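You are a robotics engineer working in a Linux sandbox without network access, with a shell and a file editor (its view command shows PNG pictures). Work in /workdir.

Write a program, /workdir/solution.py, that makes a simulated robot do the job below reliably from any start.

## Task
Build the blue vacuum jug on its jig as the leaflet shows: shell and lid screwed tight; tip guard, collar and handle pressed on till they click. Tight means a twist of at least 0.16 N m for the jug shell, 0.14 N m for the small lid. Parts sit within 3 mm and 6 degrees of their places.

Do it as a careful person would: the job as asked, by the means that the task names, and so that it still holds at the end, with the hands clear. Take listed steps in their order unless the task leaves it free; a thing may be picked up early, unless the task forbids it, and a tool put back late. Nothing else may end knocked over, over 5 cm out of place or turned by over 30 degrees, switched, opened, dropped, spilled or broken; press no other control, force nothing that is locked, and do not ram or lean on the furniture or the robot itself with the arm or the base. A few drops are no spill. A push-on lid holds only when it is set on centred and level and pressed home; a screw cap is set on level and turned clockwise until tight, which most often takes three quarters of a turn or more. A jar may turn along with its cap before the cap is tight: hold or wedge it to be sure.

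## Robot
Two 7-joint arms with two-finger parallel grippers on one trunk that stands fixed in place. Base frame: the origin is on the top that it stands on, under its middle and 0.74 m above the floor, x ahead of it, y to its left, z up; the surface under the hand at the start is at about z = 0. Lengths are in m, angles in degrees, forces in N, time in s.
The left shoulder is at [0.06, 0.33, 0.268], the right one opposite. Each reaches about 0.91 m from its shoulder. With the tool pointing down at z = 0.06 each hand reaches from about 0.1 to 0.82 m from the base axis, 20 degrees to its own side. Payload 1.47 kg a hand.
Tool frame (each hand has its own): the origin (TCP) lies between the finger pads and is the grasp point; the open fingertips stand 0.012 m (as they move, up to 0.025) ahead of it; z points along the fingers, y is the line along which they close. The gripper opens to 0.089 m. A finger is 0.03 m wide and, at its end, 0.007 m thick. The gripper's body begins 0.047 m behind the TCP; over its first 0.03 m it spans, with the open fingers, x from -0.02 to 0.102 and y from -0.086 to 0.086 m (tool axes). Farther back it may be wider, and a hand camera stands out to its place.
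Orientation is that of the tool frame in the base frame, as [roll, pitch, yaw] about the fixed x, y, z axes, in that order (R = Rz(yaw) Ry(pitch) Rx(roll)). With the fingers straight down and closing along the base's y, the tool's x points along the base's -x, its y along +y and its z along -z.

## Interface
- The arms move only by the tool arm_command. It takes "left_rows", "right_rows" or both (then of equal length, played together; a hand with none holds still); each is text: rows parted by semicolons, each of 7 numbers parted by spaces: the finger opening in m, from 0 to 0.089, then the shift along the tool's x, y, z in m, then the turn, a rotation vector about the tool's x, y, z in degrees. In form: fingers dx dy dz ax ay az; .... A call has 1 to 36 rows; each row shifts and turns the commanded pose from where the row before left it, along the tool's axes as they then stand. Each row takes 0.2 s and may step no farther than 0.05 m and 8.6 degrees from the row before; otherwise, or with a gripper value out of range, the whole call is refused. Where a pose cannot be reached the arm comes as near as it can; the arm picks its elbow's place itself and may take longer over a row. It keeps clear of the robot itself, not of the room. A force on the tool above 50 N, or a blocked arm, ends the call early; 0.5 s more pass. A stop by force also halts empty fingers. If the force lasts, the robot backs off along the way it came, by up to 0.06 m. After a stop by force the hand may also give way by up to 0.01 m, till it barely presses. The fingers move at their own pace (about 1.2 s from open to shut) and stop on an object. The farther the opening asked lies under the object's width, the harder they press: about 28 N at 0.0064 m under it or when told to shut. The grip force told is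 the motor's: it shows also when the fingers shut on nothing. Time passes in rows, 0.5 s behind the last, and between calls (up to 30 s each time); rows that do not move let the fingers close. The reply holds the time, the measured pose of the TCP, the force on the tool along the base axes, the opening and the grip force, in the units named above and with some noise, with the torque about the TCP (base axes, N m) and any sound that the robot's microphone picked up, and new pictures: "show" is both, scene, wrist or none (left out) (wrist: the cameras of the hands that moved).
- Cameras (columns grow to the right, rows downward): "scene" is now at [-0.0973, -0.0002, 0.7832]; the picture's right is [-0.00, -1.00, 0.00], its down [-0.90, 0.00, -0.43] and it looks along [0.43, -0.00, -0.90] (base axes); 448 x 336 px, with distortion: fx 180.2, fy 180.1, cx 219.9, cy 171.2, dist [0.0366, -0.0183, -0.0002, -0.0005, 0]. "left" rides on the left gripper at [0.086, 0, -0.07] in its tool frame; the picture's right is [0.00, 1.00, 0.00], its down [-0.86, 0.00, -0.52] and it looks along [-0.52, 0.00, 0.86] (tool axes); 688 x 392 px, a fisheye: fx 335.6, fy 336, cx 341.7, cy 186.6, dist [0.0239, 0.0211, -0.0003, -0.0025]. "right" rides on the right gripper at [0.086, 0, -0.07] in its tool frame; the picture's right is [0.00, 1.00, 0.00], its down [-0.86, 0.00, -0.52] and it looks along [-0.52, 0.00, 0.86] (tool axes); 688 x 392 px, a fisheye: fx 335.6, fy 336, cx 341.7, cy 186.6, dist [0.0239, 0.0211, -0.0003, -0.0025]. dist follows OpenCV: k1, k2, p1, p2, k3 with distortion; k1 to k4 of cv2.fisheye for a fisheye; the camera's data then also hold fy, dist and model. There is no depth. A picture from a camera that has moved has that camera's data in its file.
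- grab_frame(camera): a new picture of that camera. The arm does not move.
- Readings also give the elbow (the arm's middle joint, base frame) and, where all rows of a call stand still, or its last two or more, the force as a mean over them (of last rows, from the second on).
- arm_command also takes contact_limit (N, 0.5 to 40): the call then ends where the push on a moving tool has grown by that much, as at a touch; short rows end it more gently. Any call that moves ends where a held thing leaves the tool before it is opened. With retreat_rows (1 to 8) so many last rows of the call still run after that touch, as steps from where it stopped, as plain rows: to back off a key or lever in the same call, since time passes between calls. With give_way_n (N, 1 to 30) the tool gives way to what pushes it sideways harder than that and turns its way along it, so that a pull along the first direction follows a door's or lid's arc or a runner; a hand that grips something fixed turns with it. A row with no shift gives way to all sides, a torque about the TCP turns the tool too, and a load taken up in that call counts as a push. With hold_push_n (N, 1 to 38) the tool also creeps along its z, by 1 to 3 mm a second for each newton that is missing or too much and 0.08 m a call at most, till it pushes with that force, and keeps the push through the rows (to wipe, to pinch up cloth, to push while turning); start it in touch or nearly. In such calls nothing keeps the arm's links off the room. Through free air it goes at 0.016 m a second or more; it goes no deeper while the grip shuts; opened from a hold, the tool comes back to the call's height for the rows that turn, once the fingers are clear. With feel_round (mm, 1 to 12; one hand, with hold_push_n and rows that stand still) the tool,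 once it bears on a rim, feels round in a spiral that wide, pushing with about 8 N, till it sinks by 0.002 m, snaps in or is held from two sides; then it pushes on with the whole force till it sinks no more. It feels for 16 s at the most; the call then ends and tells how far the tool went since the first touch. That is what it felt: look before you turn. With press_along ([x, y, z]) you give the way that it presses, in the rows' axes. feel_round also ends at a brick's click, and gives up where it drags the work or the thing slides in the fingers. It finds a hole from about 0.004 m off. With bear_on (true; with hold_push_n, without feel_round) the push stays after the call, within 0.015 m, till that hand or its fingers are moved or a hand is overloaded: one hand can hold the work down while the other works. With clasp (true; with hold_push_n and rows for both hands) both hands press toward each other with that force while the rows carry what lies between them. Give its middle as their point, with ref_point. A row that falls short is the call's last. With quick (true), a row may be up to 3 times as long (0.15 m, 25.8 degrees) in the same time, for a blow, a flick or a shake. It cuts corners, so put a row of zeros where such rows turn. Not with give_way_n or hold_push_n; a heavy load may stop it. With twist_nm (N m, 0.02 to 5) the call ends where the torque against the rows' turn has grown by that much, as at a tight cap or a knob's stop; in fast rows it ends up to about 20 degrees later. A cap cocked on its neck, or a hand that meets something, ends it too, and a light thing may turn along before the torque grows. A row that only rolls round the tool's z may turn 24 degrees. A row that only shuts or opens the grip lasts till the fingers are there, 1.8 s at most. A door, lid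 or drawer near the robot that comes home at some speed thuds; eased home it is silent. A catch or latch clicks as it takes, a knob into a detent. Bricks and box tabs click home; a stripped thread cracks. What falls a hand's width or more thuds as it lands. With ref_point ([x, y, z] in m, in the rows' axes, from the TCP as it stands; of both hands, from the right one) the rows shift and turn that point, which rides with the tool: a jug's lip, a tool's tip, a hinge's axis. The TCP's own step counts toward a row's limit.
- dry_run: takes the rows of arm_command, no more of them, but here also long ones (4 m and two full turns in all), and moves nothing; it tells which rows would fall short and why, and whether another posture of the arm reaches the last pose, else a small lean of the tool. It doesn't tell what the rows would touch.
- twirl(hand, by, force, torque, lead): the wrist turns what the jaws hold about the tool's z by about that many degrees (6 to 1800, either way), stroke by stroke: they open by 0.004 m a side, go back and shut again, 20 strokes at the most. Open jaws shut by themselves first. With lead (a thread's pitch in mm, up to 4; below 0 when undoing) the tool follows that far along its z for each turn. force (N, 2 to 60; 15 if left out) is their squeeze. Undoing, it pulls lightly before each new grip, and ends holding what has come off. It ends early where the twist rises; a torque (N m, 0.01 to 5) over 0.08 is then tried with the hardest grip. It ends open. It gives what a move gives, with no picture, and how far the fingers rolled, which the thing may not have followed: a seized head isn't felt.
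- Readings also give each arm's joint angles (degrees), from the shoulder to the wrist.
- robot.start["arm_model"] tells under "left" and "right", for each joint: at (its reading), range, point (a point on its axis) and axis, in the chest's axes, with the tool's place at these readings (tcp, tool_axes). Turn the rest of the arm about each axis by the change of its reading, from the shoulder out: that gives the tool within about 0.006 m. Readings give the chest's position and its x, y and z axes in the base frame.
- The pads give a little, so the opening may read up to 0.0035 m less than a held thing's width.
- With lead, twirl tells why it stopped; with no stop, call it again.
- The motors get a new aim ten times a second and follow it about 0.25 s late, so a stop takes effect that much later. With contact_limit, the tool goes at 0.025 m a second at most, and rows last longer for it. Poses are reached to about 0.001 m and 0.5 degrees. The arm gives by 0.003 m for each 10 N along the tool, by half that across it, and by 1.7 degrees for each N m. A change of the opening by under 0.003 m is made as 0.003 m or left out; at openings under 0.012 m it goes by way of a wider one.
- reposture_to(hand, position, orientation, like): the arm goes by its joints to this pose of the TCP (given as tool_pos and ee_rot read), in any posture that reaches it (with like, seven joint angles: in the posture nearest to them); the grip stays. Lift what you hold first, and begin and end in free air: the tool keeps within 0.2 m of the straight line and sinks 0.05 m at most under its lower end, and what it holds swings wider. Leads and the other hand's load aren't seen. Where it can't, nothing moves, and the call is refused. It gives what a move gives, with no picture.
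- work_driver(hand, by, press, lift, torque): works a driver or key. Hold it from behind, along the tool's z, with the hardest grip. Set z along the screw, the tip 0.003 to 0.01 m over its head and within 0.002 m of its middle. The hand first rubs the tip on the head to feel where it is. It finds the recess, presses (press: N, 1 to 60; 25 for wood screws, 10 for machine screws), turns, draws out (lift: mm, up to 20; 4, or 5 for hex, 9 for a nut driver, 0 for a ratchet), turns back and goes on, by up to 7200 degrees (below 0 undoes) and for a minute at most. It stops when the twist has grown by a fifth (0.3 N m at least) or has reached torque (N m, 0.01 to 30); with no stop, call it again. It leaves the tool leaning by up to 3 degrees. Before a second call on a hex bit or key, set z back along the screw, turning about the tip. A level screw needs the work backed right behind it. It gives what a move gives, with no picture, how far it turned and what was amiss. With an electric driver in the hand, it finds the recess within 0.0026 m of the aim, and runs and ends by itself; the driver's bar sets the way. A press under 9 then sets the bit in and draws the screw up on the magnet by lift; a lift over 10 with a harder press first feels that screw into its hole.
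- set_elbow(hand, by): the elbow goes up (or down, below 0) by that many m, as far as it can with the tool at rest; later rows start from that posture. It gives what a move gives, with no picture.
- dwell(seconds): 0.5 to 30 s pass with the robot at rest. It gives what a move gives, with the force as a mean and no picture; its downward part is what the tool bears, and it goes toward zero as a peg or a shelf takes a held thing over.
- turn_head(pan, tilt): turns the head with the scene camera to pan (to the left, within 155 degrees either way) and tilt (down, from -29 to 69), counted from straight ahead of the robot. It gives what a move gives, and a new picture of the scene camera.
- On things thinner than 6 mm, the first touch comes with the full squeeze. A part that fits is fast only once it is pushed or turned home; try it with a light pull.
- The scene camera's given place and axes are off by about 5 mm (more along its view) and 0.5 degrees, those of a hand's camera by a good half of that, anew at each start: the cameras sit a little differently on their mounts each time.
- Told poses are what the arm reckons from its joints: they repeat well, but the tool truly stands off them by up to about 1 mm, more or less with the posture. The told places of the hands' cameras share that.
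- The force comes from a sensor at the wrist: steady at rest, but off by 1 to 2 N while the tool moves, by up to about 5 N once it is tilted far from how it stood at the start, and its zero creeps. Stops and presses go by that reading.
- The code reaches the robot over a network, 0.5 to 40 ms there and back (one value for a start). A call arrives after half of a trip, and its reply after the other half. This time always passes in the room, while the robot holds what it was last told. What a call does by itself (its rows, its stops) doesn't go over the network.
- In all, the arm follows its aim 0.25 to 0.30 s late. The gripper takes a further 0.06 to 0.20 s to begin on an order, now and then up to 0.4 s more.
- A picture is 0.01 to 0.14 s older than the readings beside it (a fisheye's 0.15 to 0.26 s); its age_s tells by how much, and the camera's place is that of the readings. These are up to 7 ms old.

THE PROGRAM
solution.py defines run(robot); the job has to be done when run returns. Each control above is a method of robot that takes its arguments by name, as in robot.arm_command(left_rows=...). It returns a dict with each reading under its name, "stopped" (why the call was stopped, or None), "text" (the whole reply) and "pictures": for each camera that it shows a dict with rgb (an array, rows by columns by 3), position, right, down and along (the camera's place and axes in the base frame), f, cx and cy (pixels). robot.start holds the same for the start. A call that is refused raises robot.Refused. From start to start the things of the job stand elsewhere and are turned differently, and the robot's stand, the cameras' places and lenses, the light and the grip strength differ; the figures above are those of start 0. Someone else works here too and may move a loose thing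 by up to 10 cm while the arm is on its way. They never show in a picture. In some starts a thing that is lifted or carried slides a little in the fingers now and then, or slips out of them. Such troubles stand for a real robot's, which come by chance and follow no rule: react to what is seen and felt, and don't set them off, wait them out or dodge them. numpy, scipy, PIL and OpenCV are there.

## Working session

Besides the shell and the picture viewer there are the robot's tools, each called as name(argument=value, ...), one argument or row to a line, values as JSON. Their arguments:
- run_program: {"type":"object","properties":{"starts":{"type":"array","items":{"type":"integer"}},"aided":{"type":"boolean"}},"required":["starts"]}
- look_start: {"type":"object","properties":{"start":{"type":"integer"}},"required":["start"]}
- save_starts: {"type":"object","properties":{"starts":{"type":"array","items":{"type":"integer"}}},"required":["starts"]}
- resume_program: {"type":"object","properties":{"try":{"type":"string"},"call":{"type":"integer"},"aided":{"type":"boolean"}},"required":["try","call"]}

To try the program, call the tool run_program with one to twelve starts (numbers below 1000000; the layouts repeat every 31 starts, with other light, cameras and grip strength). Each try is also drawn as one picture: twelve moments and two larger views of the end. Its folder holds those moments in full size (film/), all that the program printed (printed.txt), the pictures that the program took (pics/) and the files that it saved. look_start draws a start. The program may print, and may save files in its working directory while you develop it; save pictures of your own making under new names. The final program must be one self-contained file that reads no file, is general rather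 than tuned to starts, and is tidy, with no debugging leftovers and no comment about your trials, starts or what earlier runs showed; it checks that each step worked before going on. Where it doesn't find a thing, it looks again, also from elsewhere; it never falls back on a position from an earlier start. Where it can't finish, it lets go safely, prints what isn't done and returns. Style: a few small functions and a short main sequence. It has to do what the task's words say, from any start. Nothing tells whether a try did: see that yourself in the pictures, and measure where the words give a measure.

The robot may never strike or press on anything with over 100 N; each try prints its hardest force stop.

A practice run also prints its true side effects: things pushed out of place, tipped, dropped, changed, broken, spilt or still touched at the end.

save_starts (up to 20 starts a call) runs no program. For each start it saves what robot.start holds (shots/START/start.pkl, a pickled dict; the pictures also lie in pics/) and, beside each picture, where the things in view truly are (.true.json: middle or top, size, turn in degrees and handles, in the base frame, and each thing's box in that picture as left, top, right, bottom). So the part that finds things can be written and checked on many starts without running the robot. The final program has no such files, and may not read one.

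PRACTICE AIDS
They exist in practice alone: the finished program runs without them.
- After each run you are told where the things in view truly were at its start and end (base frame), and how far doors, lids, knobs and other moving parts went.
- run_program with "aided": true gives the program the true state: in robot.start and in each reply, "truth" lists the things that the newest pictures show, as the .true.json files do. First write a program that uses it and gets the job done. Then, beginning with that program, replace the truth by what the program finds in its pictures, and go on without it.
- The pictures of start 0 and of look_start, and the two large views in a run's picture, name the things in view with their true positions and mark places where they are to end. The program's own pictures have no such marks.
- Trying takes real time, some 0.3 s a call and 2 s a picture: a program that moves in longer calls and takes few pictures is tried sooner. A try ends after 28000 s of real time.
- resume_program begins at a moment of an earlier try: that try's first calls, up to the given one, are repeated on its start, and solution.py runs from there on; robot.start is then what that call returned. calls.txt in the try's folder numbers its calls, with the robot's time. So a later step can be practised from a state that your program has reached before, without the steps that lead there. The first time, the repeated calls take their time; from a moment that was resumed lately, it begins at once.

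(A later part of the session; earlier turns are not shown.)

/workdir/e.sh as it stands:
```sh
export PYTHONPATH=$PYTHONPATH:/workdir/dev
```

```bash
cd /workdir; cat src/6_steps.py
```

```text
# ---------------------------------------------------------------- the leaflet's steps

TIGHT = 0.32
PAD_SPOTS = [(0, 0.008), (0, 0.005), (0.008, 0.006), (-0.008, 0.006), (0.011, 0.004), (-0.011, 0.004)]


@dataclass(eq=False)
class Hold:
    """A way to grip a part, in its own frame: the fingertips go down to `tips`, where it is `width` wide."""
    tips: float
    width: float
    squeeze: float = 0.007
    along: float = 0.0
    aside: float = 0.0
    yaws: tuple = range(0, 360, 10)
    leans: tuple = (0, 20, -20, 35, -35, -50)

    @property
    def opening(self):
        return min(OPEN, self.width + 0.013)

    def tool(self, yaw, lean, aside=0.0):
        """The tool's pose on the part. A leaning pad holds it near its lowest corner."""
        R = tool_down(yaw, lean)
        corner = 0.015 * np.sign(lean) * R[:, 0]
        beyond = (corner + 0.012 * R[:, 2]) * [1, 1, 0] * (0.6 if abs(lean) < 40 else 1)
        place = [self.along, 0, self.tips] + aside * R[:, 1] + beyond
        return Pose(place - corner - finger_reach(self.width) * R[:, 2], R)

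    def loads(self, part, leans):
        hand = hand_balls(self.width)[PADS:]
        tools = [self.tool(*way) for way in itertools.product(self.yaws, leans, {self.aside, -self.aside})]
        return [Load(part, self, tool.inverse(), (180 - tool.tilt) / 30) for tool in tools
                if gap(hand, tool, [part.shape.distance]) > 0]

    def headroom(self, tool):
        """How far the hand stays above the bench while its fingers shut."""
        tips = tool.p[2] + tool.R[2] @ [0, 0, finger_reach(self.width)]
        corner = tips - abs(tool.R[2, :2]) @ [0.015, self.opening / 2 + 0.007]
        return min(corner, gap(hand_balls(self.opening)[PADS:], tool, [lambda points: points[:, 2]]) - 0.003)

    def landing(self, part, tool):
        """The most upright pose in which the part can be let go on the bench, with the tool at that pose on it.
        The more it would still lean, the higher above the bench that may be."""
        axis = np.cross(UP, tool.R[:, 2])
        for tilt in range(0, 180, 5):
            R = Rotation.from_rotvec(tilt * axis / (norm(axis) + 1e-9), degrees=True).as_matrix()
            rest = Pose(max(0, part.shape.depth(R) - R[2] @ part.shape.middle) * UP, R)
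            if (rest @ tool).tilt > 107 and self.headroom(rest @ tool) > -(3 + tilt / 5) * MM:
                return rest.shifted(max(0, -self.headroom(rest @ tool)) * UP)
        return rest

    def pinches(self, part, pose, solids):
        """Grips from all sides for a part that has tumbled to that pose, if need be with a corner of the pads."""
        hand, shut = hand_balls(self.opening), hand_balls(self.width) - [0, 0, 0, 2.5 * MM]
        for yaw, lean in itertools.product(self.yaws, range(-175, 180, 10)):
            R = tool_down(yaw, lean)
            point = [self.along, 0, min(self.tips + 0.004, part.shape.height - MM)] + self.aside * R[:, 1]
            for edge, depth in PAD_SPOTS if (pose.R @ R)[2, 2] < -0.45 and abs((pose.R @ R)[2, 1]) < 0.4 else ():
                tool = Pose(point + R @ [edge, 0, depth - finger_reach(self.width)], R)
                if (self.headroom(pose @ tool) > 0 and gap(hand, pose @ tool, solids) > 0.002
                        and gap(shut, tool, [part.shape.distance]) > 0):
                    rest = self.landing(part, tool)
                    awkward = (360 - (pose @ tool).tilt - (rest @ tool).tilt) / 30 + abs(edge) / 0.005
                    yield Load(part, self, tool.inverse(), rest.tilt / 4 + awkward, rest)


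def lower(arm, pose, depth):
    """Lower the load gently, to `depth` under that pose at most; returns how far above the pose it came to bear."""
    height = math.inf
    while 0.003 < arm.load_pose.p[2] - pose.p[2] < height - 0.001 or height == math.inf:
        height = arm.load_pose.p[2] - pose.p[2]
        arm.rise(-height - depth, step=0.003, contact_limit=4)
    arm.check_grip()
    return arm.load_pose.p[2] - pose.p[2]


def lower_in(arm, pose, depth):
    """Lower the load to that pose; where it bears too high, lift it and try again a little aside."""
    above, heights = arm.aimed, []
    for aside in sorted(square(0.002, MM), key=norm)[:21]:
        if heights:
            arm.rise(above.p[2] - arm.aimed.p[2])
            arm.move(above.shifted(aside))
        heights.append(lower(arm, pose, depth))
        if heights[-1] < max(0.0045, max(heights) - 0.005):
            return heights[-1]
    raise Trouble(f"it stays {min(heights) / MM:.0f} mm too high")


def set_on(arm, step, seat):
    lower_in(arm, step.first_touch(seat), step.touch - step.home + MM)


def stir_on(arm, step, seat):
    """A ring swings between the pads where it catches, so it is led down over the rim in small circles."""
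    lower(arm, step.first_touch(seat), 0)
    centre, rounds = arm.aimed, np.tile(circle(1.5 * MM, 0, 6), (6, 1))[:35]
    arm.follow([centre.shifted(aside - 0.2 * MM * k * UP) for k, aside in enumerate([*rounds, np.zeros(3)])])
    lower(arm, seat, MM)


def drop_onto_hexagon(arm, step, seat):
    """Turn the cap under a light push till its socket takes the jig's hexagon."""
    for _ in range(2):
        if arm.load_pose.p[2] > step.home + 2.5 * MM:
            arm.twist(seat.p, 66, rate=3, hold_push_n=5, twist_nm=0.12)
            arm.ease()
    if arm.load_pose.p[2] > step.home + 2.5 * MM:
        raise Trouble("it does not drop onto the hexagon")


def clicks(arm, sink):
    """Push harder and harder till there is a click, or till the hand has sunk that far without one."""
    try:
        arm.press(43, lambda sunk: "snap" in arm.cell.heard or sunk > sink)
    except Trouble:
        if "snap" not in arm.cell.heard:  # the jolt of a click may trip the force stop
            raise
    return "snap" in arm.cell.heard


def touch_top(arm, step, seat):
    """Let go of the part and set the fingertips on its top."""
    opening, along = step.pushed_by
    top = Pose(seat.apply([along, 0, step.part.shape.height + finger_reach(opening)]), tool_down(arm.pose.yaw))
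    arm.release()
    arm.rise(top.p[2] + 0.016 - arm.pose.p[2], step=0.006)
    arm.fingers(opening)
    arm.settle(top.shifted(0.014 * UP))
    arm.rise(-0.015, step=0.004, contact_limit=4)
    return top


def press_top(arm, step, seat):
    touch_top(arm, step, seat)
    if not clicks(arm, 0.005):
        raise Trouble("it does not click")


def press(arm, step, seat):
    """Push the part home in the grip. Where it slides in the fingers instead, push on its top."""
    if not clicks(arm, 0.003):
        press_top(arm, step, seat)


def tamp(arm, step, seat):
    """A soft ring slides in the light grip where it drags, so it is pushed down from above."""
    touch_top(arm, step, seat)
    arm.press(10, lambda sunk: sunk > 0.012)


def screw(arm, step, seat):
    """Turn it clockwise by half turns till it is tight."""
    arm.cell.engaged = step.part
    for _ in range(7):
        slack = arm.reading("moment")[2]
        stiff = arm.twist(seat.p, np.clip(110 - arm.wound, 12, 180), hold_push_n=5, twist_nm=0.1)
        while stiff and abs(arm.reading("moment")[2] - slack) < TIGHT and arm.wound < 150:
            arm.twist(seat.p, 2, hold_push_n=5)
        if abs(arm.reading("moment")[2] - slack) >= TIGHT:
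            if arm.load_pose.p[2] > step.home + 2 * MM:
                raise Trouble("it is stiff before it is down")
            arm.ease()
            return
        arm.ease()
        regrip(arm, step, seat)
    raise Trouble("it does not get tight")


def regrip(arm, step, seat):
    """Let go, turn the hand back by half a turn above the part, and grip it again."""
    pose = Pose([*seat.p[:2], arm.load_pose.p[2]], turn("z", arm.load_pose.yaw))
    load = Load(step.part, step.hold, step.hold.tool(arm.pose.yaw + 180 - pose.yaw, 0).inverse())
    arm.release()
    arm.rise(0.024)
    arm.twist(arm.aimed.p, -180, rate=15)
    arm.settle(pose @ load.pose.inverse())
    arm.grasp(load, pose)


@dataclass(eq=False)
class Step:
    """How a part goes on. Its underside is clear of the jug above `clear`, first bears on it at `touch` and ends at
    `home`. It is lined up with `base`, held with one of the `leans` and brought home by the `actions`. `spares` are
    further holds, good only for moving it about the bench. `pushed_by` is the opening of the fingers that push on its
    top, and where along it they do."""
    part: Thing
    hold: Hold
    clear: float
    touch: float
    home: float
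    actions: tuple = (set_on,)
    base: Thing = JIG
    leans: tuple = (0,)
    beside: float = 0.0
    headings: tuple = range(0, 360, 30)
    spares: tuple = ()
    pushed_by: tuple = (0.0, 0.0)

    def seats(self, jig):
        return [jig @ Pose([0, self.beside, self.home], turn("z", yaw)) for yaw in self.headings]

    def first_touch(self, seat):
        return seat.shifted((self.touch - self.home) * UP)

    @property
    def fastens(self):
        return self.actions[-1] in (press, press_top, screw)

    def sits(self, pose, seat, play):
        """Whether the pose is the seat's, with that much play to the sides."""
        off = self.part.middle(pose) - self.part.middle(seat)
        turned = self.part in (COLLAR, HANDLE) and abs(wrap(pose.yaw - seat.yaw)) > 6
        return norm(off[:2]) < play and abs(off[2]) < 0.003 and pose.tilt < 6 and not turned


COARSE = range(0, 360, 20)
BESIDE_LUGS = (-40, -20, 0, 20, 40, 140, 160, 180, 200, 220)
NECK_LEANS = (0, 20, -20, 45, -45, 70, -70, 90, -90)
STEPS = [
    Step(CAP, Hold(0.0125, 0.0796), 0.018, 0.017, 0.012, (set_on, drop_onto_hexagon), spares=[Hold(0, 0.036)]),
    Step(GUARD, Hold(0.004, 0.0148), 0.032, 0.023, 0.0225, (set_on, press)),
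    Step(CUSHION, Hold(0.003, 0.0348, squeeze=0.0018), 0.034, 0.0345, 0.022, (stir_on, tamp), pushed_by=(0.019, 0)),
    Step(LINER, Hold(0.122, 0.038, yaws=COARSE, leans=NECK_LEANS), 0.034, 0.026, 0.026, leans=NECK_LEANS,
         spares=[Hold(0.040, 0.0696, leans=(90, -90, 75, -75))]),
    Step(GASKET, Hold(0.005, 0.008, squeeze=0.005, aside=0.0175, leans=(20, -20, 35, -35)), 0.162, 0.154, 0.1535,
         leans=(20, -20), base=LINER, spares=[Hold(-0.004, 0.0034, squeeze=0.0034, aside=0.0205)]),
    Step(SHELL, Hold(0.124, 0.0508, yaws=COARSE, leans=NECK_LEANS), 0.165, 0.029, 0.024, (set_on, screw),
         spares=[Hold(0.082, 0.083, leans=(90, -90))]),
    Step(RING, Hold(0, 0.0608), 0.165, 0.163, 0.144, (stir_on,)),
    Step(COLLAR, Hold(0.018, 0.058, yaws=BESIDE_LUGS), 0.165, 0.150, 0.149, (set_on, press), headings=[-90],
         pushed_by=(0.046, 0)),
    Step(HANDLE, Hold(0.1055, 0.0149, along=0.010, yaws=(0, 180), leans=(0,)), 0.081, 0.068, 0.068, (set_on, press_top),
         beside=0.0572, headings=[-90], pushed_by=(0, 0.009),
         spares=[Hold(0.078, 0.008, squeeze=0.008, along=-0.023, yaws=(90, 270)),
                 Hold(0.078, 0.0149, along=-0.023, yaws=(0, 180))]),
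    Step(STRAINER, Hold(0.037, 0.041), 0.185, 0.1465, 0.129, spares=[Hold(0.010, 0.0267)]),
    Step(LID, Hold(0.017, 0.059, yaws=BESIDE_LUGS), 0.185, 0.1763, 0.1723, (set_on, screw), headings=[-90],
         spares=[Hold(0.003, 0.042)]),
]
STEP_OF = {step.part: step for step in STEPS}


# ---------------------------------------------------------------- planning

def taking(tool):
    return [tool.backed(0.06), tool, tool.shifted(0.06 * UP)]


def seating(cell, step, load):
    """Ways to bring the load onto the jug: from above, to the first touch, and on through a first turn."""
    ways, turns = [], (25, 50, 75) if step.part in (CAP, SHELL, LID) else ()
    for seat in step.seats(cell.where[JIG]):
        down = step.first_touch(seat) @ load.pose.inverse()
        above = down.shifted((step.clear + 0.04 - step.touch) * UP)
        ways.append([above, down, *(down.spun(-angle, seat.p) for angle in turns)])
    return ways


def putting(spots, load):
    return [taking(spot @ load.rest @ load.pose.inverse())[::-1] for spot in spots]


def plans(cell, loads, onward, skip=(), where=None, count=5):
    """(arm, load, posture) for the best ways to take a part such that one of the ways `onward(load)` is open."""
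    grips = [(load, (where or cell.where)[load.part] @ load.pose.inverse()) for load in loads]
    grips = [(load, taking(tool)) for load, tool in grips if tool.tilt > 115 and load.hold.headroom(tool) > -MM]
    if not grips:
        return []
    loads, ways = zip(*grips)
    part, opening = loads[0].part, loads[0].hold.opening
    near = cell.solids([part, STAND] if loads[0].hold is STEP_OF[HANDLE].hold else [part], where)
    picks = [(cost + loads[i].cost, arm, i, q) for arm in cell.arms for cost, i, q in arm.options(ways, near, opening)]
    found, tried = [], set()
    for cost, arm, i, q in sorted(picks, key=lambda pick: pick[0]):
        if (arm, i) in tried or len(found) == count or len(tried) == 40:
            continue
        tried.add((arm, i))
        rest = arm.options(onward(loads[i]), cell.solids([part, *skip], where), opening, loads[i])
        if rest and arm.route(q, cell.solids((), where)):
            found.append((cost + rest[0][0], arm, loads[i], q))
    return [plan[1:] for plan in sorted(found, key=lambda plan: plan[0])]


def seat_plans(cell, step, count=5, lying_at=None):
    """Plans to take the part straight to the jug, for when all steps before it are done."""
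    before = {earlier.part: earlier.seats(cell.where[JIG])[0] for earlier in STEPS[:STEPS.index(step)]}
    where = {**cell.where, **before, step.part: lying_at or cell.where[step.part]}
    return plans(cell, step.hold.loads(step.part, step.leans), lambda load: seating(cell, step, load), [JIG, *before],
                 where, count)


def free_places(cell, part):
    """Places on the bench, first those where the hand has the most room."""
    jig = cell.where[JIG]
    places = bench_grid([(0.16, 0.5), (max(-0.5, jig.p[1] - 0.5), 0.55)], 0, 0.02).reshape(-1, 3)
    solids = cell.solids([part]) + [cylinder(jig, 0.09, 0, 0.2)]
    solids += [cylinder(Pose(arm.shoulder), 0.11, -0.3, 0) for arm in cell.arms]
    room = np.min([solid(places) for solid in solids], 0)
    scores = np.minimum(room, 0.14) - 0.08 * norm(places - jig.p)
    scores[room < part.shape.radius + 0.02] = -1
    while scores.max() > -1:
        place = places[scores.argmax()]
        scores[norm(places - place) < 0.10] = -1
        yield place


def turned_round(part, spots):
    return [spot.spun(yaw, part.middle(spot)) for spot in spots for yaw in range(0, 360, 30)]


def standings(cell, step):
    """Poses in which to stand a part up: in its holder if it needs one, else where it can be put on from."""
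    if step.part in HOLDERS:
        stand, inside = HOLDERS[step.part]
        return turned_round(step.part, [cell.where[stand] @ inside])[:1 if step.part is HANDLE else None]
    spots = (Pose(place) for place in free_places(cell, step.part) if seat_plans(cell, step, 1, Pose(place)))
    return turned_round(step.part, itertools.islice(spots, 5))


def lyings(cell, part, pose):
    """Poses in which to lay a part down, tilted as at that pose unless it has its own way to lie."""
    R = (part.tumbled[0][0] if part.tumbled else pose).R
    above = part.shape.depth(R) * UP - R @ part.shape.middle
    return turned_round(part, [Pose(place + above, R) for place in itertools.islice(free_places(cell, part), 5)])


def holder(part, spots):
    """The thing that a part is set into at those spots, if any."""
    return HOLDERS[part][:1] if part in HOLDERS and spots[0].tilt < 45 else ()


def rightings(cell, step, pose):
    """Lists of grips by which a part at that pose may be stood up or brought nearer to that, the better ones first."""
    yield step.hold.loads(step.part, step.hold.leans)
    most = 1 if step.part is HANDLE else max(pose.tilt - 20, 30)
    for hold in () if step.part.tumbled else (step.hold, *step.spares):
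        yield [load for load in hold.pinches(step.part, pose, cell.solids([step.part])) if load.rest.tilt < most]


def shiftings(cell, step, pose):
    """Lists of grips by which a part that lies at that pose may be moved, to lie much as it does."""
    for hold in (step.hold, *step.spares):
        if step.part.tumbled:
            yield hold.loads(step.part, hold.leans)
        else:
            yield [replace(load, rest=Pose(), cost=(180 - (pose @ load.pose.inverse()).tilt) / 30)
                   for load in hold.pinches(step.part, pose, cell.solids([step.part]))]


def move_plans(cell, step, pose, grips, spots):
    """Plans to move a part from that pose to one of the spots, by the first list of `grips` that allows of any."""
    for loads in grips(cell, step, pose) if spots else ():
        found = plans(cell, loads, lambda load: putting(spots, load), holder(step.part, spots),
                      {**cell.where, step.part: pose})
        if found:
            return found
    return []


def restage_plans(cell, step):
    """Plans to stand a part up in a better place or else to lay it where that can be done, and the poses to aim for."""
    pose, stands = cell.where[step.part], standings(cell, step)
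    found = move_plans(cell, step, pose, rightings, stands)
    if found or pose.tilt < 45:
        return found, stands
    spots = lyings(cell, step.part, pose)
    if not step.part.tumbled:
        spots = list(itertools.islice((s for s in spots[::2] if move_plans(cell, step, s, rightings, stands)), 3))
    return move_plans(cell, step, pose, shiftings, spots), spots


def draggings(cell, part):
    """Ways for shut fingers to draw a part along by its top, first those that leave the most room around it."""
    pose, solids = cell.where[part], cell.solids([part])
    points = pose.apply(np.vstack(part.shape.hulls))
    highest = points[points[:, 2] > points[:, 2].max() - MM]
    top = highest[norm(highest - highest.mean(0)).argmin()] + finger_reach(0) * UP

    def room(offsets):
        return np.min([solid(part.middle(pose) + offsets) for solid in solids], 0)

    least, around = min(0.8 * room(np.zeros((1, 3)))[0], part.shape.radius), circle(part.shape.radius + 0.015, 0, 24)
    shifts = [shift for shift in circle(0.025, 0, 12) if room(np.linspace(0, shift, 9)).min() > least]
    shifts.sort(key=lambda shift: -np.sqrt(np.maximum(room(around + shift), 0)).sum())
    return [[Pose(top + by, tool_down(heading(shift) + yaw)) for by in (0.045 * UP, 0, shift)]
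            for shift in shifts[:3] for yaw in (0, 180, 90, -90)]
```

```bash
cd /workdir; cat src/7_work.py
```

```text
# ---------------------------------------------------------------- handling

def close_look(cell, arm, part, reach, spins=None):
    """Bring the part's pose up to date from a picture; tells whether the picture, if it covers the place, shows it."""
    view = arm.look(cell.blinds(part))
    if math.isnan(view.agreement(part.shape, cell.where[part])):
        return True
    pose = view.locate(part, cell.where[part], reach, spins)
    if part is LINER and pose.tilt < 45:
        pose = view.fit(part.shape, pose, np.array([MM, MM, 2 * MM, 1, 1, 0]))
    else:
        pose = Pose([*pose.p[:2], cell.where[part].p[2]], pose.R)
    seen = view.agreement(part.shape, pose) > 0.8 * part.least(pose)
    if seen:
        cell.enter(part, pose)
    return seen


def approach(cell, choices):
    """Go to a part by the first of the plans that works; returns the arm and the grip."""
    for arm, load, q in choices:
        if arm.allowed(q[None])[0]:
            arm.fingers(load.hold.opening)
            if arm.travel(q, cell.solids()) and arm.can_follow(taking(cell.where[load.part] @ load.pose.inverse())):
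                return arm, load
            cell.park(arm)
    raise Trouble("there is no way to it")


def take(cell, choices):
    """Go to a part, look at it from near by, grip it and lift it; returns the arm."""
    arm, load = approach(cell, choices)
    part, grip, cell.in_work = load.part, load.pose.inverse(), load.part
    planned = cell.where[part] @ grip
    seen = close_look(cell, arm, part, 0.010, NEARLY if part is HANDLE else None)
    tool = cell.where[part] @ grip
    if not seen or norm(tool.p - planned.p) > 0.012 or (planned.inverse() @ tool).angle > 12:
        raise Trouble("it is not where it was")
    arm.move(tool.backed(0.055))
    if arm.move(tool.backed(0.003), step=0.01, contact_limit=8):
        raise Trouble("the fingers met something beside it")
    arm.settle(tool)
    close_look(cell, arm, part, 0.003, [0])
    arm.settle(cell.where[part] @ grip)
    arm.grasp(load, cell.where[part])
    del cell.where[part]
    arm.load.sighting = Sighting(arm.look(cell.blinds(part)), part.shape, arm.load_pose)
    if part is not cell.engaged:
        lift(cell, arm)
    return arm


def lift(cell, arm):
    """Lift the load off what it is on: a hand's breadth off the bench, or clear of the jug."""
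    step, place = STEP_OF[arm.load.part], arm.load_pose.p
    on_jug = norm((place - step.seats(cell.where[JIG])[0].p)[:2]) < 0.04
    arm.rise(0.016, step=0.004)
    arm.rise(max(0.044, (step.clear + 0.02 - place[2]) * on_jug), step=0.011)
    arm.check_grip()


def refit_load(arm, view):
    """See how far the part has slid, swung or rolled between the pads since it was taken; tells whether it is seen."""
    part, edges, tool = arm.load.part, arm.load.sighting, arm.pose
    pads, reach = tool.backed(0.006 - finger_reach(arm.width)), 60 if part.tumbled else 24
    swung = [pads @ Pose(R=turn("y", angle)) @ pads.inverse() @ arm.load_pose for angle in range(-reach, reach + 1)]
    drops = np.array([drop * MM / 2 * down for drop in range(-4, 25) for down in (tool.R[:, 2], -UP)])
    play = np.array([0.3 * MM, 0.3 * MM, MM, 0.1, 0.1, 0.1])
    poses = [arm.load_pose, view.fit(edges, arm.load_pose, play, pads),
             view.fit(edges, view.slide(edges, swung, drops), play + [0, 0, 0, 0, 1, 0], pads)]
    shares = np.nan_to_num([view.agreement(edges, pose, 0.1) for pose in poses])
    pose = poses[np.argmax(shares > max(shares) - (0.04 if part.tumbled else 0.12))]
    if part in (COLLAR, LID):
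        pose = view.slide(edges, [pose @ Pose(R=turn("z", angle / 2)) for angle in range(-24, 25)], np.zeros((1, 3)))
    if max(shares) > 0.35:
        arm.load.pose = tool.inverse() @ pose
    return max(shares) > 0.35


def aim(arm, pose):
    """The tool's pose that brings the part in the hand to that pose."""
    return pose @ arm.load.pose.inverse()


def let_go(arm):
    if arm.load:
        arm.release()
    arm.withdraw()


def carry(arm, choices):
    """Bring the load above a spot of the first of the choices that has one in reach; returns that spot."""
    for spots in filter(None, choices):
        way = arm.go(putting(spots, arm.load), holder(arm.load.part, spots))
        if way:
            return way[1] @ arm.load.pose
    raise Trouble("there is no way to a free place")


def put_down(cell, arm, choices):
    """Set the load down on the bench. If it is not seen to stand as it should, its place stays in doubt."""
    part, toppled = arm.load.part, arm.load.rest.p[2] > 0
    for _ in range(2):
        spot = carry(arm, choices)
        seen = refit_load(arm, arm.look())
        true = seen and (spot.inverse() @ arm.load_pose).angle < 8
        if true or not seen:
            break
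    arm.settle(aim(arm, Pose(spot.p + 0.04 * UP, (spot if true else arm.load_pose).R)), arm.load.pose.p)
    arm.rise(-0.025, step=0.01, contact_limit=6)
    height = (lower_in if part is HANDLE and true else lower)(arm, spot, 0.003 if true else 0.02)
    let_go(arm)
    cell.where[part] = spot
    if true and height < 0.005 and not toppled:
        cell.in_work = None


def restage(cell, step):
    """Move a part to a better place on the bench; tells whether there was a way to."""
    choices, spots = restage_plans(cell, step)
    if choices:
        print(f"moving the {step.part.name} to a free place")
        put_down(cell, take(cell, choices), [spots])
    return bool(choices)


def drag(cell, part):
    """Set the shut fingertips on a part that no grip gets at, and draw it a little way into the open."""
    ways = draggings(cell, part)
    for arm in sorted(cell.arms, key=lambda arm: norm(arm.shoulder - cell.where[part].p)):
        arm.fingers(0)
        way = next(filter(None, (arm.go([way], [part]) for way in ways)), None)
        if way:
            print(f"drawing the {part.name} into the open")
            cell.in_work = part
            if arm.rise(-0.055, step=0.005, contact_limit=3):
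                arm.move(arm.aimed.shifted(way[2].p - way[1].p), step=0.003, hold_push_n=3)
            arm.withdraw()
            return True
    return False


def line_up(cell, arm, step, seat):
    """The seat, corrected by where a picture shows the step's base."""
    view = arm.look()
    if not refit_load(arm, view) or (Pose(R=seat.R.T) @ arm.load_pose).angle > 13:
        raise Trouble("it does not sit in the fingers as it did")
    view.blinds += [step.part.solid(arm.load_pose), *cell.blinds(step.base)]
    known = cell.where[step.base]
    seen = view.fit(step.base.shape, view.locate(step.base, known, 0.003, [0]), np.array([MM, MM, 0, 0, 0, 0]))
    if not view.agreement(step.base.shape, seen, 0.15) > 0.8 * step.base.plain:
        seen = known
    top = step.base.shape.height * UP
    return Pose([*(seen.apply(top) + step.beside * cell.where[JIG].R[:, 1])[:2], seat.p[2]], seat.R)


def bring_over(cell, arm, step):
    """Bring the load close above its seat, lined up with it; returns the seat."""
    way = arm.go(seating(cell, step, arm.load), [JIG, *cell.built])
    if not way:
        raise Trouble("there is no way to the jig")
    seat = (way[1] @ arm.load.pose).shifted((step.home - step.touch) * UP)
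    arm.check_grip()
    for height in [step.clear + 0.015] + [step.touch + 0.012] * (step.part is SHELL):
        if arm.move(aim(arm, seat.shifted((height - step.home) * UP)), step=0.01, contact_limit=6):
            raise Trouble("it meets something on its way down")
        seat = line_up(cell, arm, step, seat)
        arm.settle(aim(arm, seat.shifted((height - step.home - 0.008) * UP)), arm.load.pose.p)
    return seat


def inspect(cell, arm, step, seat):
    """Whether a picture shows the part where it should sit."""
    part, view = step.part, arm.look(cell.blinds(step.part))
    spins = part.headings if part is LID else NEARLY if len(part.headings) > 1 else [0]
    pose = fit_all(part.shape, view.locate(part, seat, 0.003, spins), [view])
    if part is LINER:  # it may lean a little on the cushion, which the gasket has to allow for
        cell.where[part] = Pose([*pose.p[:2], seat.p[2]], pose.R)
    return agreed(part, pose, [view]) > 0.8 * part.plain and step.sits(pose, seat, 0.003)


def put_on(cell, arm, step):
    """Bring the load home. A click or a tight thread shows that it is there; else a picture has to."""
    part = step.part
    seat = Pose([*arm.load_pose.p[:2], step.home]) if part is cell.engaged else bring_over(cell, arm, step)
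    cell.heard = ""
    for action in step.actions:
        action(arm, step, seat)
    if step.fastens:
        cell.built.append(part)
    cell.where[part] = seat
    let_go(arm)
    if inspect(cell, arm, step, seat):
        cell.built += [part] * (not step.fastens)
    elif step.fastens:
        print(f"the {part.name} is fast, though the picture does not show it quite in its place")
    else:
        raise Trouble("it is not seen in its place")


def empty_hand(cell, arm):
    """Set down what the hand still holds, unless that is fast on the jug, and draw the hand back from things."""
    if arm.holds() and arm.load.part not in (cell.engaged, *cell.built):
        step = STEP_OF[arm.load.part]
        if arm.load_pose.p[2] < step.clear + 0.02:
            lift(cell, arm)
        put_down(cell, arm, [standings(cell, step), lyings(cell, step.part, arm.load_pose)])
    if arm.load or arm.room(arm.joints[None], cell.solids())[0] < 0.02:
        let_go(arm)


def clear_hands(cell):
    """Bring both hands to their rests, empty. A part that was still in work is no longer known to be anywhere."""
    for arm in cell.arms:
        empty_hand(cell, arm)
    if cell.in_work not in (None, *cell.built):
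        cell.lose(cell.in_work)
    cell.in_work = None
    for arm in sorted(cell.arms, key=lambda arm: arm.pose.p[2]):
        cell.park(arm)


def find_again(cell, step):
    """Hunt for a part, first on the jug if it was lost there. It may have fallen into its place or onto its thread."""
    part, seat = step.part, step.seats(cell.where[JIG])[0]
    half = np.array([0.04, 0.04, (step.clear + 0.02 - step.home) / 2])
    middle = seat.p + (half[2] + part.shape.middle[2] - part.shape.depth(seat.R)) * UP
    near = cell.last[part].p[2] > 0.01 and norm((cell.last[part].p - seat.p)[:2]) < 0.08
    cell.recover(part, [(middle, half, [seat])] * bool(near))
    if not step.fastens and step.sits(cell.where[part], seat, 0.006):
        cell.built.append(part)
    if screw in step.actions and step.sits(cell.where[part], step.first_touch(seat), 0.003):
        cell.engaged = part


def make_room(cell, step):
    """Move a later part that would be out of reach at its turn; tells whether there was one."""
    return any(not seat_plans(cell, later, 1) and restage(cell, later) for later in STEPS[STEPS.index(step) + 1:])


def work_on(cell, step):
    """Put the part on, or else move it to where that can be done from."""
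    choices = seat_plans(cell, step)
    if choices:
        put_on(cell, take(cell, choices), step)
    elif not restage(cell, step) and not drag(cell, step.part):
        raise Trouble("no arm can reach it")


def install(cell, step):
    """Work on a step till it is done. After a trouble the hands are cleared and what is in doubt is looked for."""
    troubles = []
    for attempt in range(20):
        try:
            clear_hands(cell)
            for each in [each for each in STEPS if each.part in cell.missing]:
                find_again(cell, each)
            if step.part in cell.built:
                return
            if attempt > 8 or not make_room(cell, step):
                work_on(cell, step)
        except Trouble as trouble:
            troubles.append(f"{(cell.in_work or step.part).name}: {trouble}")
            print(troubles[-1])
            if troubles.count(troubles[-1]) == 4:
                break
    raise Trouble(f"the {step.part.name} does not go on")


def stand_down(cell):
    """Leave both hands empty and clear of the work. What can go nowhere else is set down where it is."""
    for _ in range(3):
        try:
            return clear_hands(cell)
        except Trouble as trouble:
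            print(f"the hands are not clear: {trouble}")
        for arm in cell.arms:
            if arm.load:
                with contextlib.suppress(Trouble):
                    arm.rise(-arm.load_pose.p[2], contact_limit=4)
                    let_go(arm)


def run(robot):
    cell = Cell(robot)
    try:
        cell.get_ready()
        for step in STEPS:
            install(cell, step)
    except Trouble as trouble:
        print(f"giving up: {trouble}")
    stand_down(cell)
    left = [step.part.name for step in STEPS if step.part not in cell.built]
    print("not done: " + ", ".join(left) if left else "the jug is built")
```

```bash
cd /workdir; . ./e.sh; cp runs/063_start216/solution.py solution.py; ls runs | tail -5; cat dev/harness.py; cat dev/st.py; cat /tmp/d3.py; cat dev/wrapper.py dev/w_inj.py dev/inject.py
```

```text
064_start229
065_start225
066_start225
067_start225
068_start224
"""dev wrapper: logs calls, keeps pictures and states"""
import sys,os,pickle,time,traceback,functools
sys.path.insert(0,'/workdir/dev')
import jug
from jug import *
np.set_printoptions(precision=4,suppress=True,linewidth=200)
HAND=['left']; T0=time.time(); N=[0]; PICS=[]; TRUTH={}
NM={CAP:'small base cap',GUARD:'tip guard',CUSHION:'rubber cushion',LINER:'glass liner',GASKET:'neck gasket',SHELL:'jug shell',RING:'trim ring',COLLAR:'spout collar',STRAINER:'short strainer',LID:'small lid',HANDLE:'jug handle'}
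ALL={t.name:t for t in [*SEARCH_ORDER,HANDLE]}
def log(*a): print(f'{N[0]:3d} {time.time()-T0:4.0f}s',*a,file=open('log.txt','a'))
TROUBLES=[]; LIMIT=[8]
def _print(*a):
    log('PRINT',*a); print(*a)
    if 'moving' not in a[0] and 'giving' not in a[0] and ':' in a[0]: TROUBLES.append(a[0])
    if 'not found' in a[0] or TROUBLES.count(a[0])>=3 or len(TROUBLES)>LIMIT[0]: raise SystemError('dev abort')
jug.print=_print
def fmt(p): return 'None' if p is None else f'{(p.p*1000).round(1)} t{p.tilt:.1f} y{p.yaw:.1f}'
def vs(th,p):
    t=TRUTH.get(NM.get(th))
    if t is None or p is None: return ''
    c=np.array(t['centre']); m=th.middle(p)
    if th is HANDLE: m=p.apply([0,0,0.0645])
    return f"| err {((m-c)*1000).round(1)} truth t{t['tilt']} y{t['yaw']}"
_call=Cell.call
def call(s,name,**kw):
    try: r=_call(s,name,**kw)
    except s.robot.Refused as e: log('   REFUSED',name,kw.get('position'),np.round(kw.get('like',0)),e); raise
    N[0]+=1
    h=HAND[0]=kw.get('hand') or ('left' if 'left_rows' in kw else 'right' if 'right_rows' in kw else HAND[0])
    extra=[l for l in r['text'].split('\n') if not l.startswith(('t:','left','right','chest','head','stops so'))]
    rows=kw.get(h+'_rows','')
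    log('   .',name[:3],h[0],rows.count(';')+1,{k:v for k,v in kw.items() if not k.endswith('rows') and k not in('like','position','orientation','hand')} or '',r.get('t'),r.get(h+'_tool_pos'),r.get(h+'_ee_rot'),'q7',r[h+'_joint angles'][6],'F',r.get(h+'_force'),'M',r.get(h+'_moment'),'w',r.get(h+'_grip_width'),r.get(h+'_gripper_force'),extra or '')
    if r.get('pictures'):
        TRUTH.clear(); TRUTH.update({t['name']:t for t in r.get('truth') or []})
        p=dict(r['pictures'][h]); p['rgb']=cv2.imencode('.png',p['rgb'])[1]; a=s.arms[h=='right']
        os.makedirs('looks',exist_ok=True)
        pickle.dump(dict(pic=p,truth=dict(TRUTH),side=h,width=a.width,tool=a.pose,mount=a.mount,where={k.name:v for k,v in s.where.items()},load=a.load and (a.load.part.name,a.load.pose,a.load.sighting),built=[t.name for t in s.built],by=next(f.name for f in traceback.extract_stack()[::-1] if f.name not in('call','follow','wait','look'))),open(f'looks/{N[0]:04d}.pkl','wb'))
    return r
Cell.call=call
SHARES=[]
_ag=View.agreement
def ag(s,*a,**k):
    r=_ag(s,*a,**k); SHARES.append(round(float(r),2)); return r
View.agreement=ag
def wrap_(owner,name,after):
    f=getattr(owner,name)
    @functools.wraps(f)
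    def g(*a,**k):
        SHARES.clear(); t=time.time()
        try: r=f(*a,**k)
        except Trouble as e: log(name,'TROUBLE',e,SHARES[-4:]); raise
        log(name,after(r,*a,**k)); return r
    setattr(owner,name,g)
wrap_(jug,'find',lambda r,th,v,h=():f'{th.name} n={len(v)} {fmt(r)} {[(round(float(d[0]),2),round(float(d[1]),2)) for d in jug.DEBUG]}' if hasattr(jug,'DEBUG') else f'{th.name} n={len(v)} {fmt(r)}')
wrap_(jug,'calibrate',lambda r,v,j:f'n={len(v)} {fmt(r[0])} jig {fmt(r[1])} {SHARES[-4:]}')
wrap_(jug,'close_look',lambda r,c,a,p,*x:f'{p.name} {SHARES} {fmt(c.where.get(p))} {vs(p,c.where.get(p))}')
_rl=jug.refit_load
def rl(arm,view):
    b=arm.load.pose; SHARES.clear()
    try: return _rl(arm,view)
    finally:
        pt=arm.load.part; log('refit',pt.name,SHARES,'moved',((pt.middle(arm.load.pose)-pt.middle(b))*1000).round(1),Rotation.from_matrix(arm.load.pose.R@b.R.T).as_rotvec(degrees=True).round(1),vs(pt,arm.load_pose))
jug.refit_load=rl
wrap_(jug,'line_up',lambda r,c,a,s,seat:f'{SHARES[-1:]} {fmt(r)} shift {((r.p-seat.p)*1000).round(1)}')
wrap_(jug,'lower',lambda r,a,*x,**k:f'{r*1000:.1f}')
_fit=jug.fit_all; LAST=[None]
def fit(*a,**k): LAST[0]=_fit(*a,**k); return LAST[0]
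jug.fit_all=fit
RATED=[]
_rt=jug.rating
def rt(*a): r=_rt(*a); RATED.append(round(float(r),2)); return r
jug.rating=rt
def scanned(r,c,th,m,h,hints):
    x=sorted(RATED)[::-1][:4]; RATED.clear(); return f'{th.name} at {m.round(2)} h{h[0]} {x} {fmt(r[1])} {vs(th,r[1])}'
wrap_(Cell,'scan',scanned)
wrap_(Cell,'recover',lambda r,c,th,*a:f'{th.name} {fmt(c.where[th])}')
wrap_(jug,'inspect',lambda r,c,a,s,seat:f'{s.part.name} {r} {SHARES} {fmt(seat.inverse()@LAST[0])} {vs(s.part,LAST[0])}')
wrap_(jug,'restage',lambda r,c,s:f'{s.part.name} {r} {fmt(c.where.get(s.part))}')
_take=jug.take
def take(c,ch):
    a,l,q=ch[0]; log('take',l.part.name,a.side,'lean',round(180-l.pose.tilt),'rest',round(l.rest.tilt),round(l.rest.p[2]*1000),'cost',round(l.cost,1),q.round()); return _take(c,ch)
jug.take=take
def state(c): return dict(where={k.name:v for k,v in c.where.items()},built=[t.name for t in c.built],mounts=[a.mount for a in c.arms],n=N[0],model=c.robot.start['arm_model'],chest=c.robot.start['chest position'])
_install=jug.install
def install(c,step):
    log('=== STEP',step.part.name); pickle.dump(state(c),open(f'state_{N[0]}.pkl','wb'))
    return _install(c,step)
jug.install=install
class RB:
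    def __init__(s,robot,S): s._r=robot; s.start={**robot.start,'arm_model':S['model'],'chest position':S['chest']}
    def __getattr__(s,n): return getattr(s._r,n)
def resume(robot,path,lost={}):
    S=pickle.load(open(path,'rb')); N[0]=S['n']
    def ready(c):
        c.where={ALL[k]:v for k,v in S['where'].items()}; c.built=[ALL[k] for k in S['built']]; c.missing=set()
        for a,m in zip(c.arms,S['mounts']): a.mount=m; a.opening=a.width
        for k,p in lost.items(): c.where[ALL[k]]=Pose(p); c.lose(ALL[k])
    Cell.get_ready=ready; inst=jug.install
    jug.install=lambda c,s: None if s.part in c.built else inst(c,s)
    go(RB(robot,S))
def go(robot):
    try: jug.run(robot)
    except Exception as e: log(traceback.format_exc()); print('EXC',repr(e)[:200])
    log('END')
"""rebuild a Cell from a harness state"""
from lk import *
class FR:
    class Refused(Exception): pass
    def __init__(s,S): s.start={**pickle.load(open('/workdir/shots/0/start.pkl','rb')),'arm_model':S['model'],'chest position':S['chest']}
def setq(a,q,w=None):
    a.cell.readings[a.side+'_joint angles']=list(q); p,R=(x[0] for x in a.chain.forward(np.array([q],float))[:2])
    a.cell.readings[a.side+'_tool_pos']=p; a.cell.readings[a.side+'_ee_rot']=Rotation.from_matrix(R).as_euler('xyz',degrees=True); a.aimed=a.pose
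    if w: a.cell.readings[a.side+'_grip_width']=w
def cellof(run,n):
    S=pickle.load(open(glob.glob(f'/workdir/runs/{run}*')[0]+f'/state_{n}.pkl','rb'))
    c=Cell(FR(S)); c.where={ALL[k]:v for k,v in S['where'].items()}; c.built=[ALL[k] for k in S['built']]; c.missing=set()
    for a,m in zip(c.arms,S['mounts']):
        a.mount=m; setq(a,a.chain.solve([Pose([0.33,0.36*a.outward,0.36],tool_down(0))],POSTURES[:1],50)[0][0])
    return c
def P(p,r): return Pose(p,turn('xyz',r))
from st import *
import time
c=cellof('064_start220',949); step=STEP_OF[HANDLE]
def rep(c,step):
    t=time.time(); f,sp=restage_plans(c,step); pose=c.where[step.part]
    print(step.part.name,round(time.time()-t,1),'s',len(sp),[(a.side,'w',l.hold.width,'lean',round(180-(pose@l.pose.inverse()).tilt),'rest',round(l.rest.tilt),round(180-(l.rest@l.pose.inverse()).tilt),round(l.rest.p[2]*1000)) for a,l,q in f[:3]],[(s.p.round(2).tolist(),round(s.tilt),round(heading(s.R[:,2]))) for s in sp[:3]])
for n in (1157,1076,998):
    c.where[HANDLE]=pickle.load(open(f'/tmp/h{n}.pkl','rb')); rep(c,step)
c=cellof('064_start224',413)
for p in ([.251,.395],[.546,.484],[.2,.1],[.45,-.35]):
    c.where[GASKET]=Pose([*p,0.011],turn('y',180)); rep(c,STEP_OF[GASKET])
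import sys; sys.path.insert(0,'/workdir/dev')
import harness
def run(robot): harness.go(robot)
import sys; sys.path.insert(0,'/workdir/dev')
import numpy as np, inject
def run(robot):
    rng=np.random.default_rng(int(robot.start['pictures']['left']['rgb'].astype(int).sum()))
    names=['base cap','tip guard','cushion','liner','gasket','shell','trim ring','collar','handle','strainer','lid']
    inject.go(robot,list(rng.choice(names,3,replace=False)),['lift','travel','hover','travel'])
"""full build in which parts are let go on purpose, to try the recovery"""
import sys; sys.path.insert(0,'/workdir/dev')
import harness
from harness import *
import jug
PLAN={}; RNG=[None]; LIMIT[0]=40
def drop(arm,moving):
    c=arm.cell; rng=RNG[0]; part=arm.load.part; ph=PLAN.pop(part)
    room=arm.room(arm.joints[None],c.solids())[0]; k=moving*float(room>0.035)
    v=k*turn('z',rng.uniform(0,360))@[rng.uniform(.003,.009),0,0.004]; w=k*rng.uniform(-4.5,4.5,3)
    poses=[nudged(arm.aimed,np.append(v*i,w*i)) for i in range(1,5)]
    steps=[a.inverse()@b for a,b in zip([arm.aimed,*poses],poses)]; op=min(OPEN,arm.load.hold.width+0.016)
    rows=[(arm.opening if i<1 else op,*s.p,*Rotation.from_matrix(s.R).as_rotvec(degrees=True)) for i,s in enumerate(steps)]
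    harness.call(c,'arm_command',**{arm.side+'_rows':'; '.join(' '.join(f'{x:.6f}' for x in r) for r in rows)})
    harness.call(c,'dwell',seconds=2); arm.aimed=arm.pose; arm.opening=op
    log('DROP',part.name,ph,arm.load_pose.p.round(3),round(room,3))
    raise Trouble(f'injected {ph}')
_lift=jug.lift
def lift(c,arm):
    _lift(c,arm)
    if PLAN.get(arm.load.part)=='lift': drop(arm,1)
jug.lift=lift
_bo=jug.bring_over
def bo(c,arm,step):
    r=_bo(c,arm,step)
    if PLAN.get(step.part) in('hover','travel'): drop(arm,0)
    return r
jug.bring_over=bo
def call(c,name,**kw):
    r=harness.call(c,name,**kw)
    if name=='reposture_to':
        arm=c.arms[kw['hand']=='right']
        if arm.load and PLAN.get(arm.load.part)=='travel' and not r['stopped'] and (arm.load_pose.p[2]>0.1 or RNG[0].random()<.4): arm.aimed=arm.pose; drop(arm,1)
    return r
Cell.call=call
_inst=jug.install; BENCH_MODE=[False]
def install(c,step):
    if not BENCH_MODE[0]:
        try: TROUBLES.clear(); return _inst(c,step)
        except (Trouble,SystemError) as e: log('FAILED',step.part.name,e); print('FAILED',step.part.name); raise Trouble('dev')
jug.install=install
def setup(robot,parts,phases):
    rng=RNG[0]=np.random.default_rng(int(robot.start['pictures']['scene']['rgb'].astype(int).sum()))
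    for p in parts: PLAN[ALL[p]]=phases[rng.integers(len(phases))]
def go(robot,parts,phases,state=None):
    setup(robot,parts,phases); log('PLAN',{k.name:v for k,v in PLAN.items()})
    harness.resume(robot,state) if state else harness.go(robot)
```

```bash
cd /workdir; . ./e.sh; cat dev/lg.sh dev/lc.sh; sh dev/lc.sh 068_start224 446 458 200; ls runs/068_start224 | head -30
```

```text
#!/bin/sh
# usage: lg.sh run [from-step-pattern]  -> non-call lines of the log
f=$(ls -d /workdir/runs/$1*|head -1)/log.txt
grep -v "^ *[0-9]* *[0-9]*s  *\. " $f | grep -v "s find \|^    \|^  File\|calibrate" | cut -c1-${2:-200}
#!/bin/sh
# usage: lc.sh run from to  -> compact log between call numbers
f=$(ls -d /workdir/runs/$1*|head -1)/log.txt
awk -v a=$2 -v b=$3 '$1+0>=a && $1+0<=b && $2 ~ /s$/' $f | sed -E "s/ +[0-9]+s +\. / /; s/'//g; s/contact_limit/cl/; s/hold_push_n/hp/; s/give_way_n/gw/; s/\{show: wrist\}/LOOK/; s/, /,/g; s/stopped in row [0-9]+ \([a-z]+ hand\): //; s/the force on the tool changed.*/TOUCH/; s/; the commanded.*//; s/q7 /q/; s/ +/ /g" | cut -c1-${4:-190}
446 rep r 1 821.3 [0.5087,-0.0589,0.2834] [179.3,-23.0,43.2] q-19.7 F [-0.2,0.0,-0.8] M [0.02,-0.07,-0.01] w 0.0164 0.1 
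447 rep r 1 822.5 [0.4775,0.1202,0.2301] [178.7,-35.1,60.5] q-26.2 F [-0.2,0.1,-1.1] M [0.08,-0.07,0.01] w 0.0164 0.1 
448 rep r 1 823.7 [0.3821,0.2583,0.1738] [177.4,-46.8,72.5] q-26.9 F [-0.9,0.0,-1.1] M [0.13,-0.12,-0.07] w 0.0164 0.2 
449 rep r 1 825.6 [0.2544,0.3318,0.114] [174.6,-55.7,80.5] q-36.4 F [-0.6,-0.2,-0.3] M [0.05,-0.07,-0.06] w 0.0164 0.1 
450 rep r 1 826.5 [0.2538,0.3318,0.0642] [174.9,-56.0,80.3] q-39.4 F [-0.6,-0.4,-0.6] M [0.1,-0.08,-0.07] w 0.0164 0.0 
451 arm r 1 LOOK 827.2 [0.254,0.3316,0.0642] [174.9,-55.9,80.4] q-39.4 F [-0.6,-0.1,-0.4] M [0.06,-0.08,-0.06] w 0.0164 0.0 
451 672s close_look gasket [0.39,0.73] [250.8 393.7 12.2] t176.8 y-164.1 | err [ 0.1 -1.2 0.7] truth t180 y24.0
452 arm r 2 828.5 [0.2649,0.3355,0.0615] [174.6,-55.9,90.1] q-39.6 F [-0.5,-0.1,-0.5] M [0.06,-0.06,-0.06] w 0.0164 0.1 
453 arm r 6 {cl: 8} 831.2 [0.2697,0.3782,0.0315] [174.7,-55.9,90.1] q-40.5 F [-0.5,-0.2,-0.6] M [0.1,-0.06,-0.06] w 0.0164 0.1 
454 arm r 1 832.0 [0.2692,0.3813,0.0303] [174.7,-55.9,90.1] q-40.6 F [-0.5,-0.8,-0.3] M [0.1,-0.05,-0.05] w 0.0164 0.0 
455 arm r 1 LOOK 832.7 [0.2703,0.3815,0.0301] [174.7,-55.9,90.1] q-40.6 F [-0.5,-0.5,-0.5] M [0.1,-0.06,-0.05] w 0.0164 0.1 
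455 678s close_look gasket [0.64,0.63] [250.9 394.1 12.2] t176.8 y-164.1 | err [ 0.2 -0.9 0.7] truth t180 y24.0
456 arm r 1 833.5 [0.2702,0.3815,0.0301] [174.7,-55.9,90.1] q-40.6 F [-0.5,-0.5,-0.4] M [0.1,-0.06,-0.06] w 0.0164 0.0 
457 arm r 2 835.0 [0.27,0.3816,0.0304] [174.7,-56.0,90.1] q-40.6 F [-1.0,-0.2,0.5] M [0.11,-0.04,-0.04] w 0.0028 25.0 
458 arm r 1 LOOK 835.7 [0.2701,0.3816,0.0304] [174.7,-56.0,90.0] q-40.6 F [-1.1,-0.3,0.7] M [0.14,-0.04,-0.05] w 0.0028 25.2 
calls.txt
film
film.png
log.txt
looks
pics
printed.txt
solution.py
state_413.pkl
```

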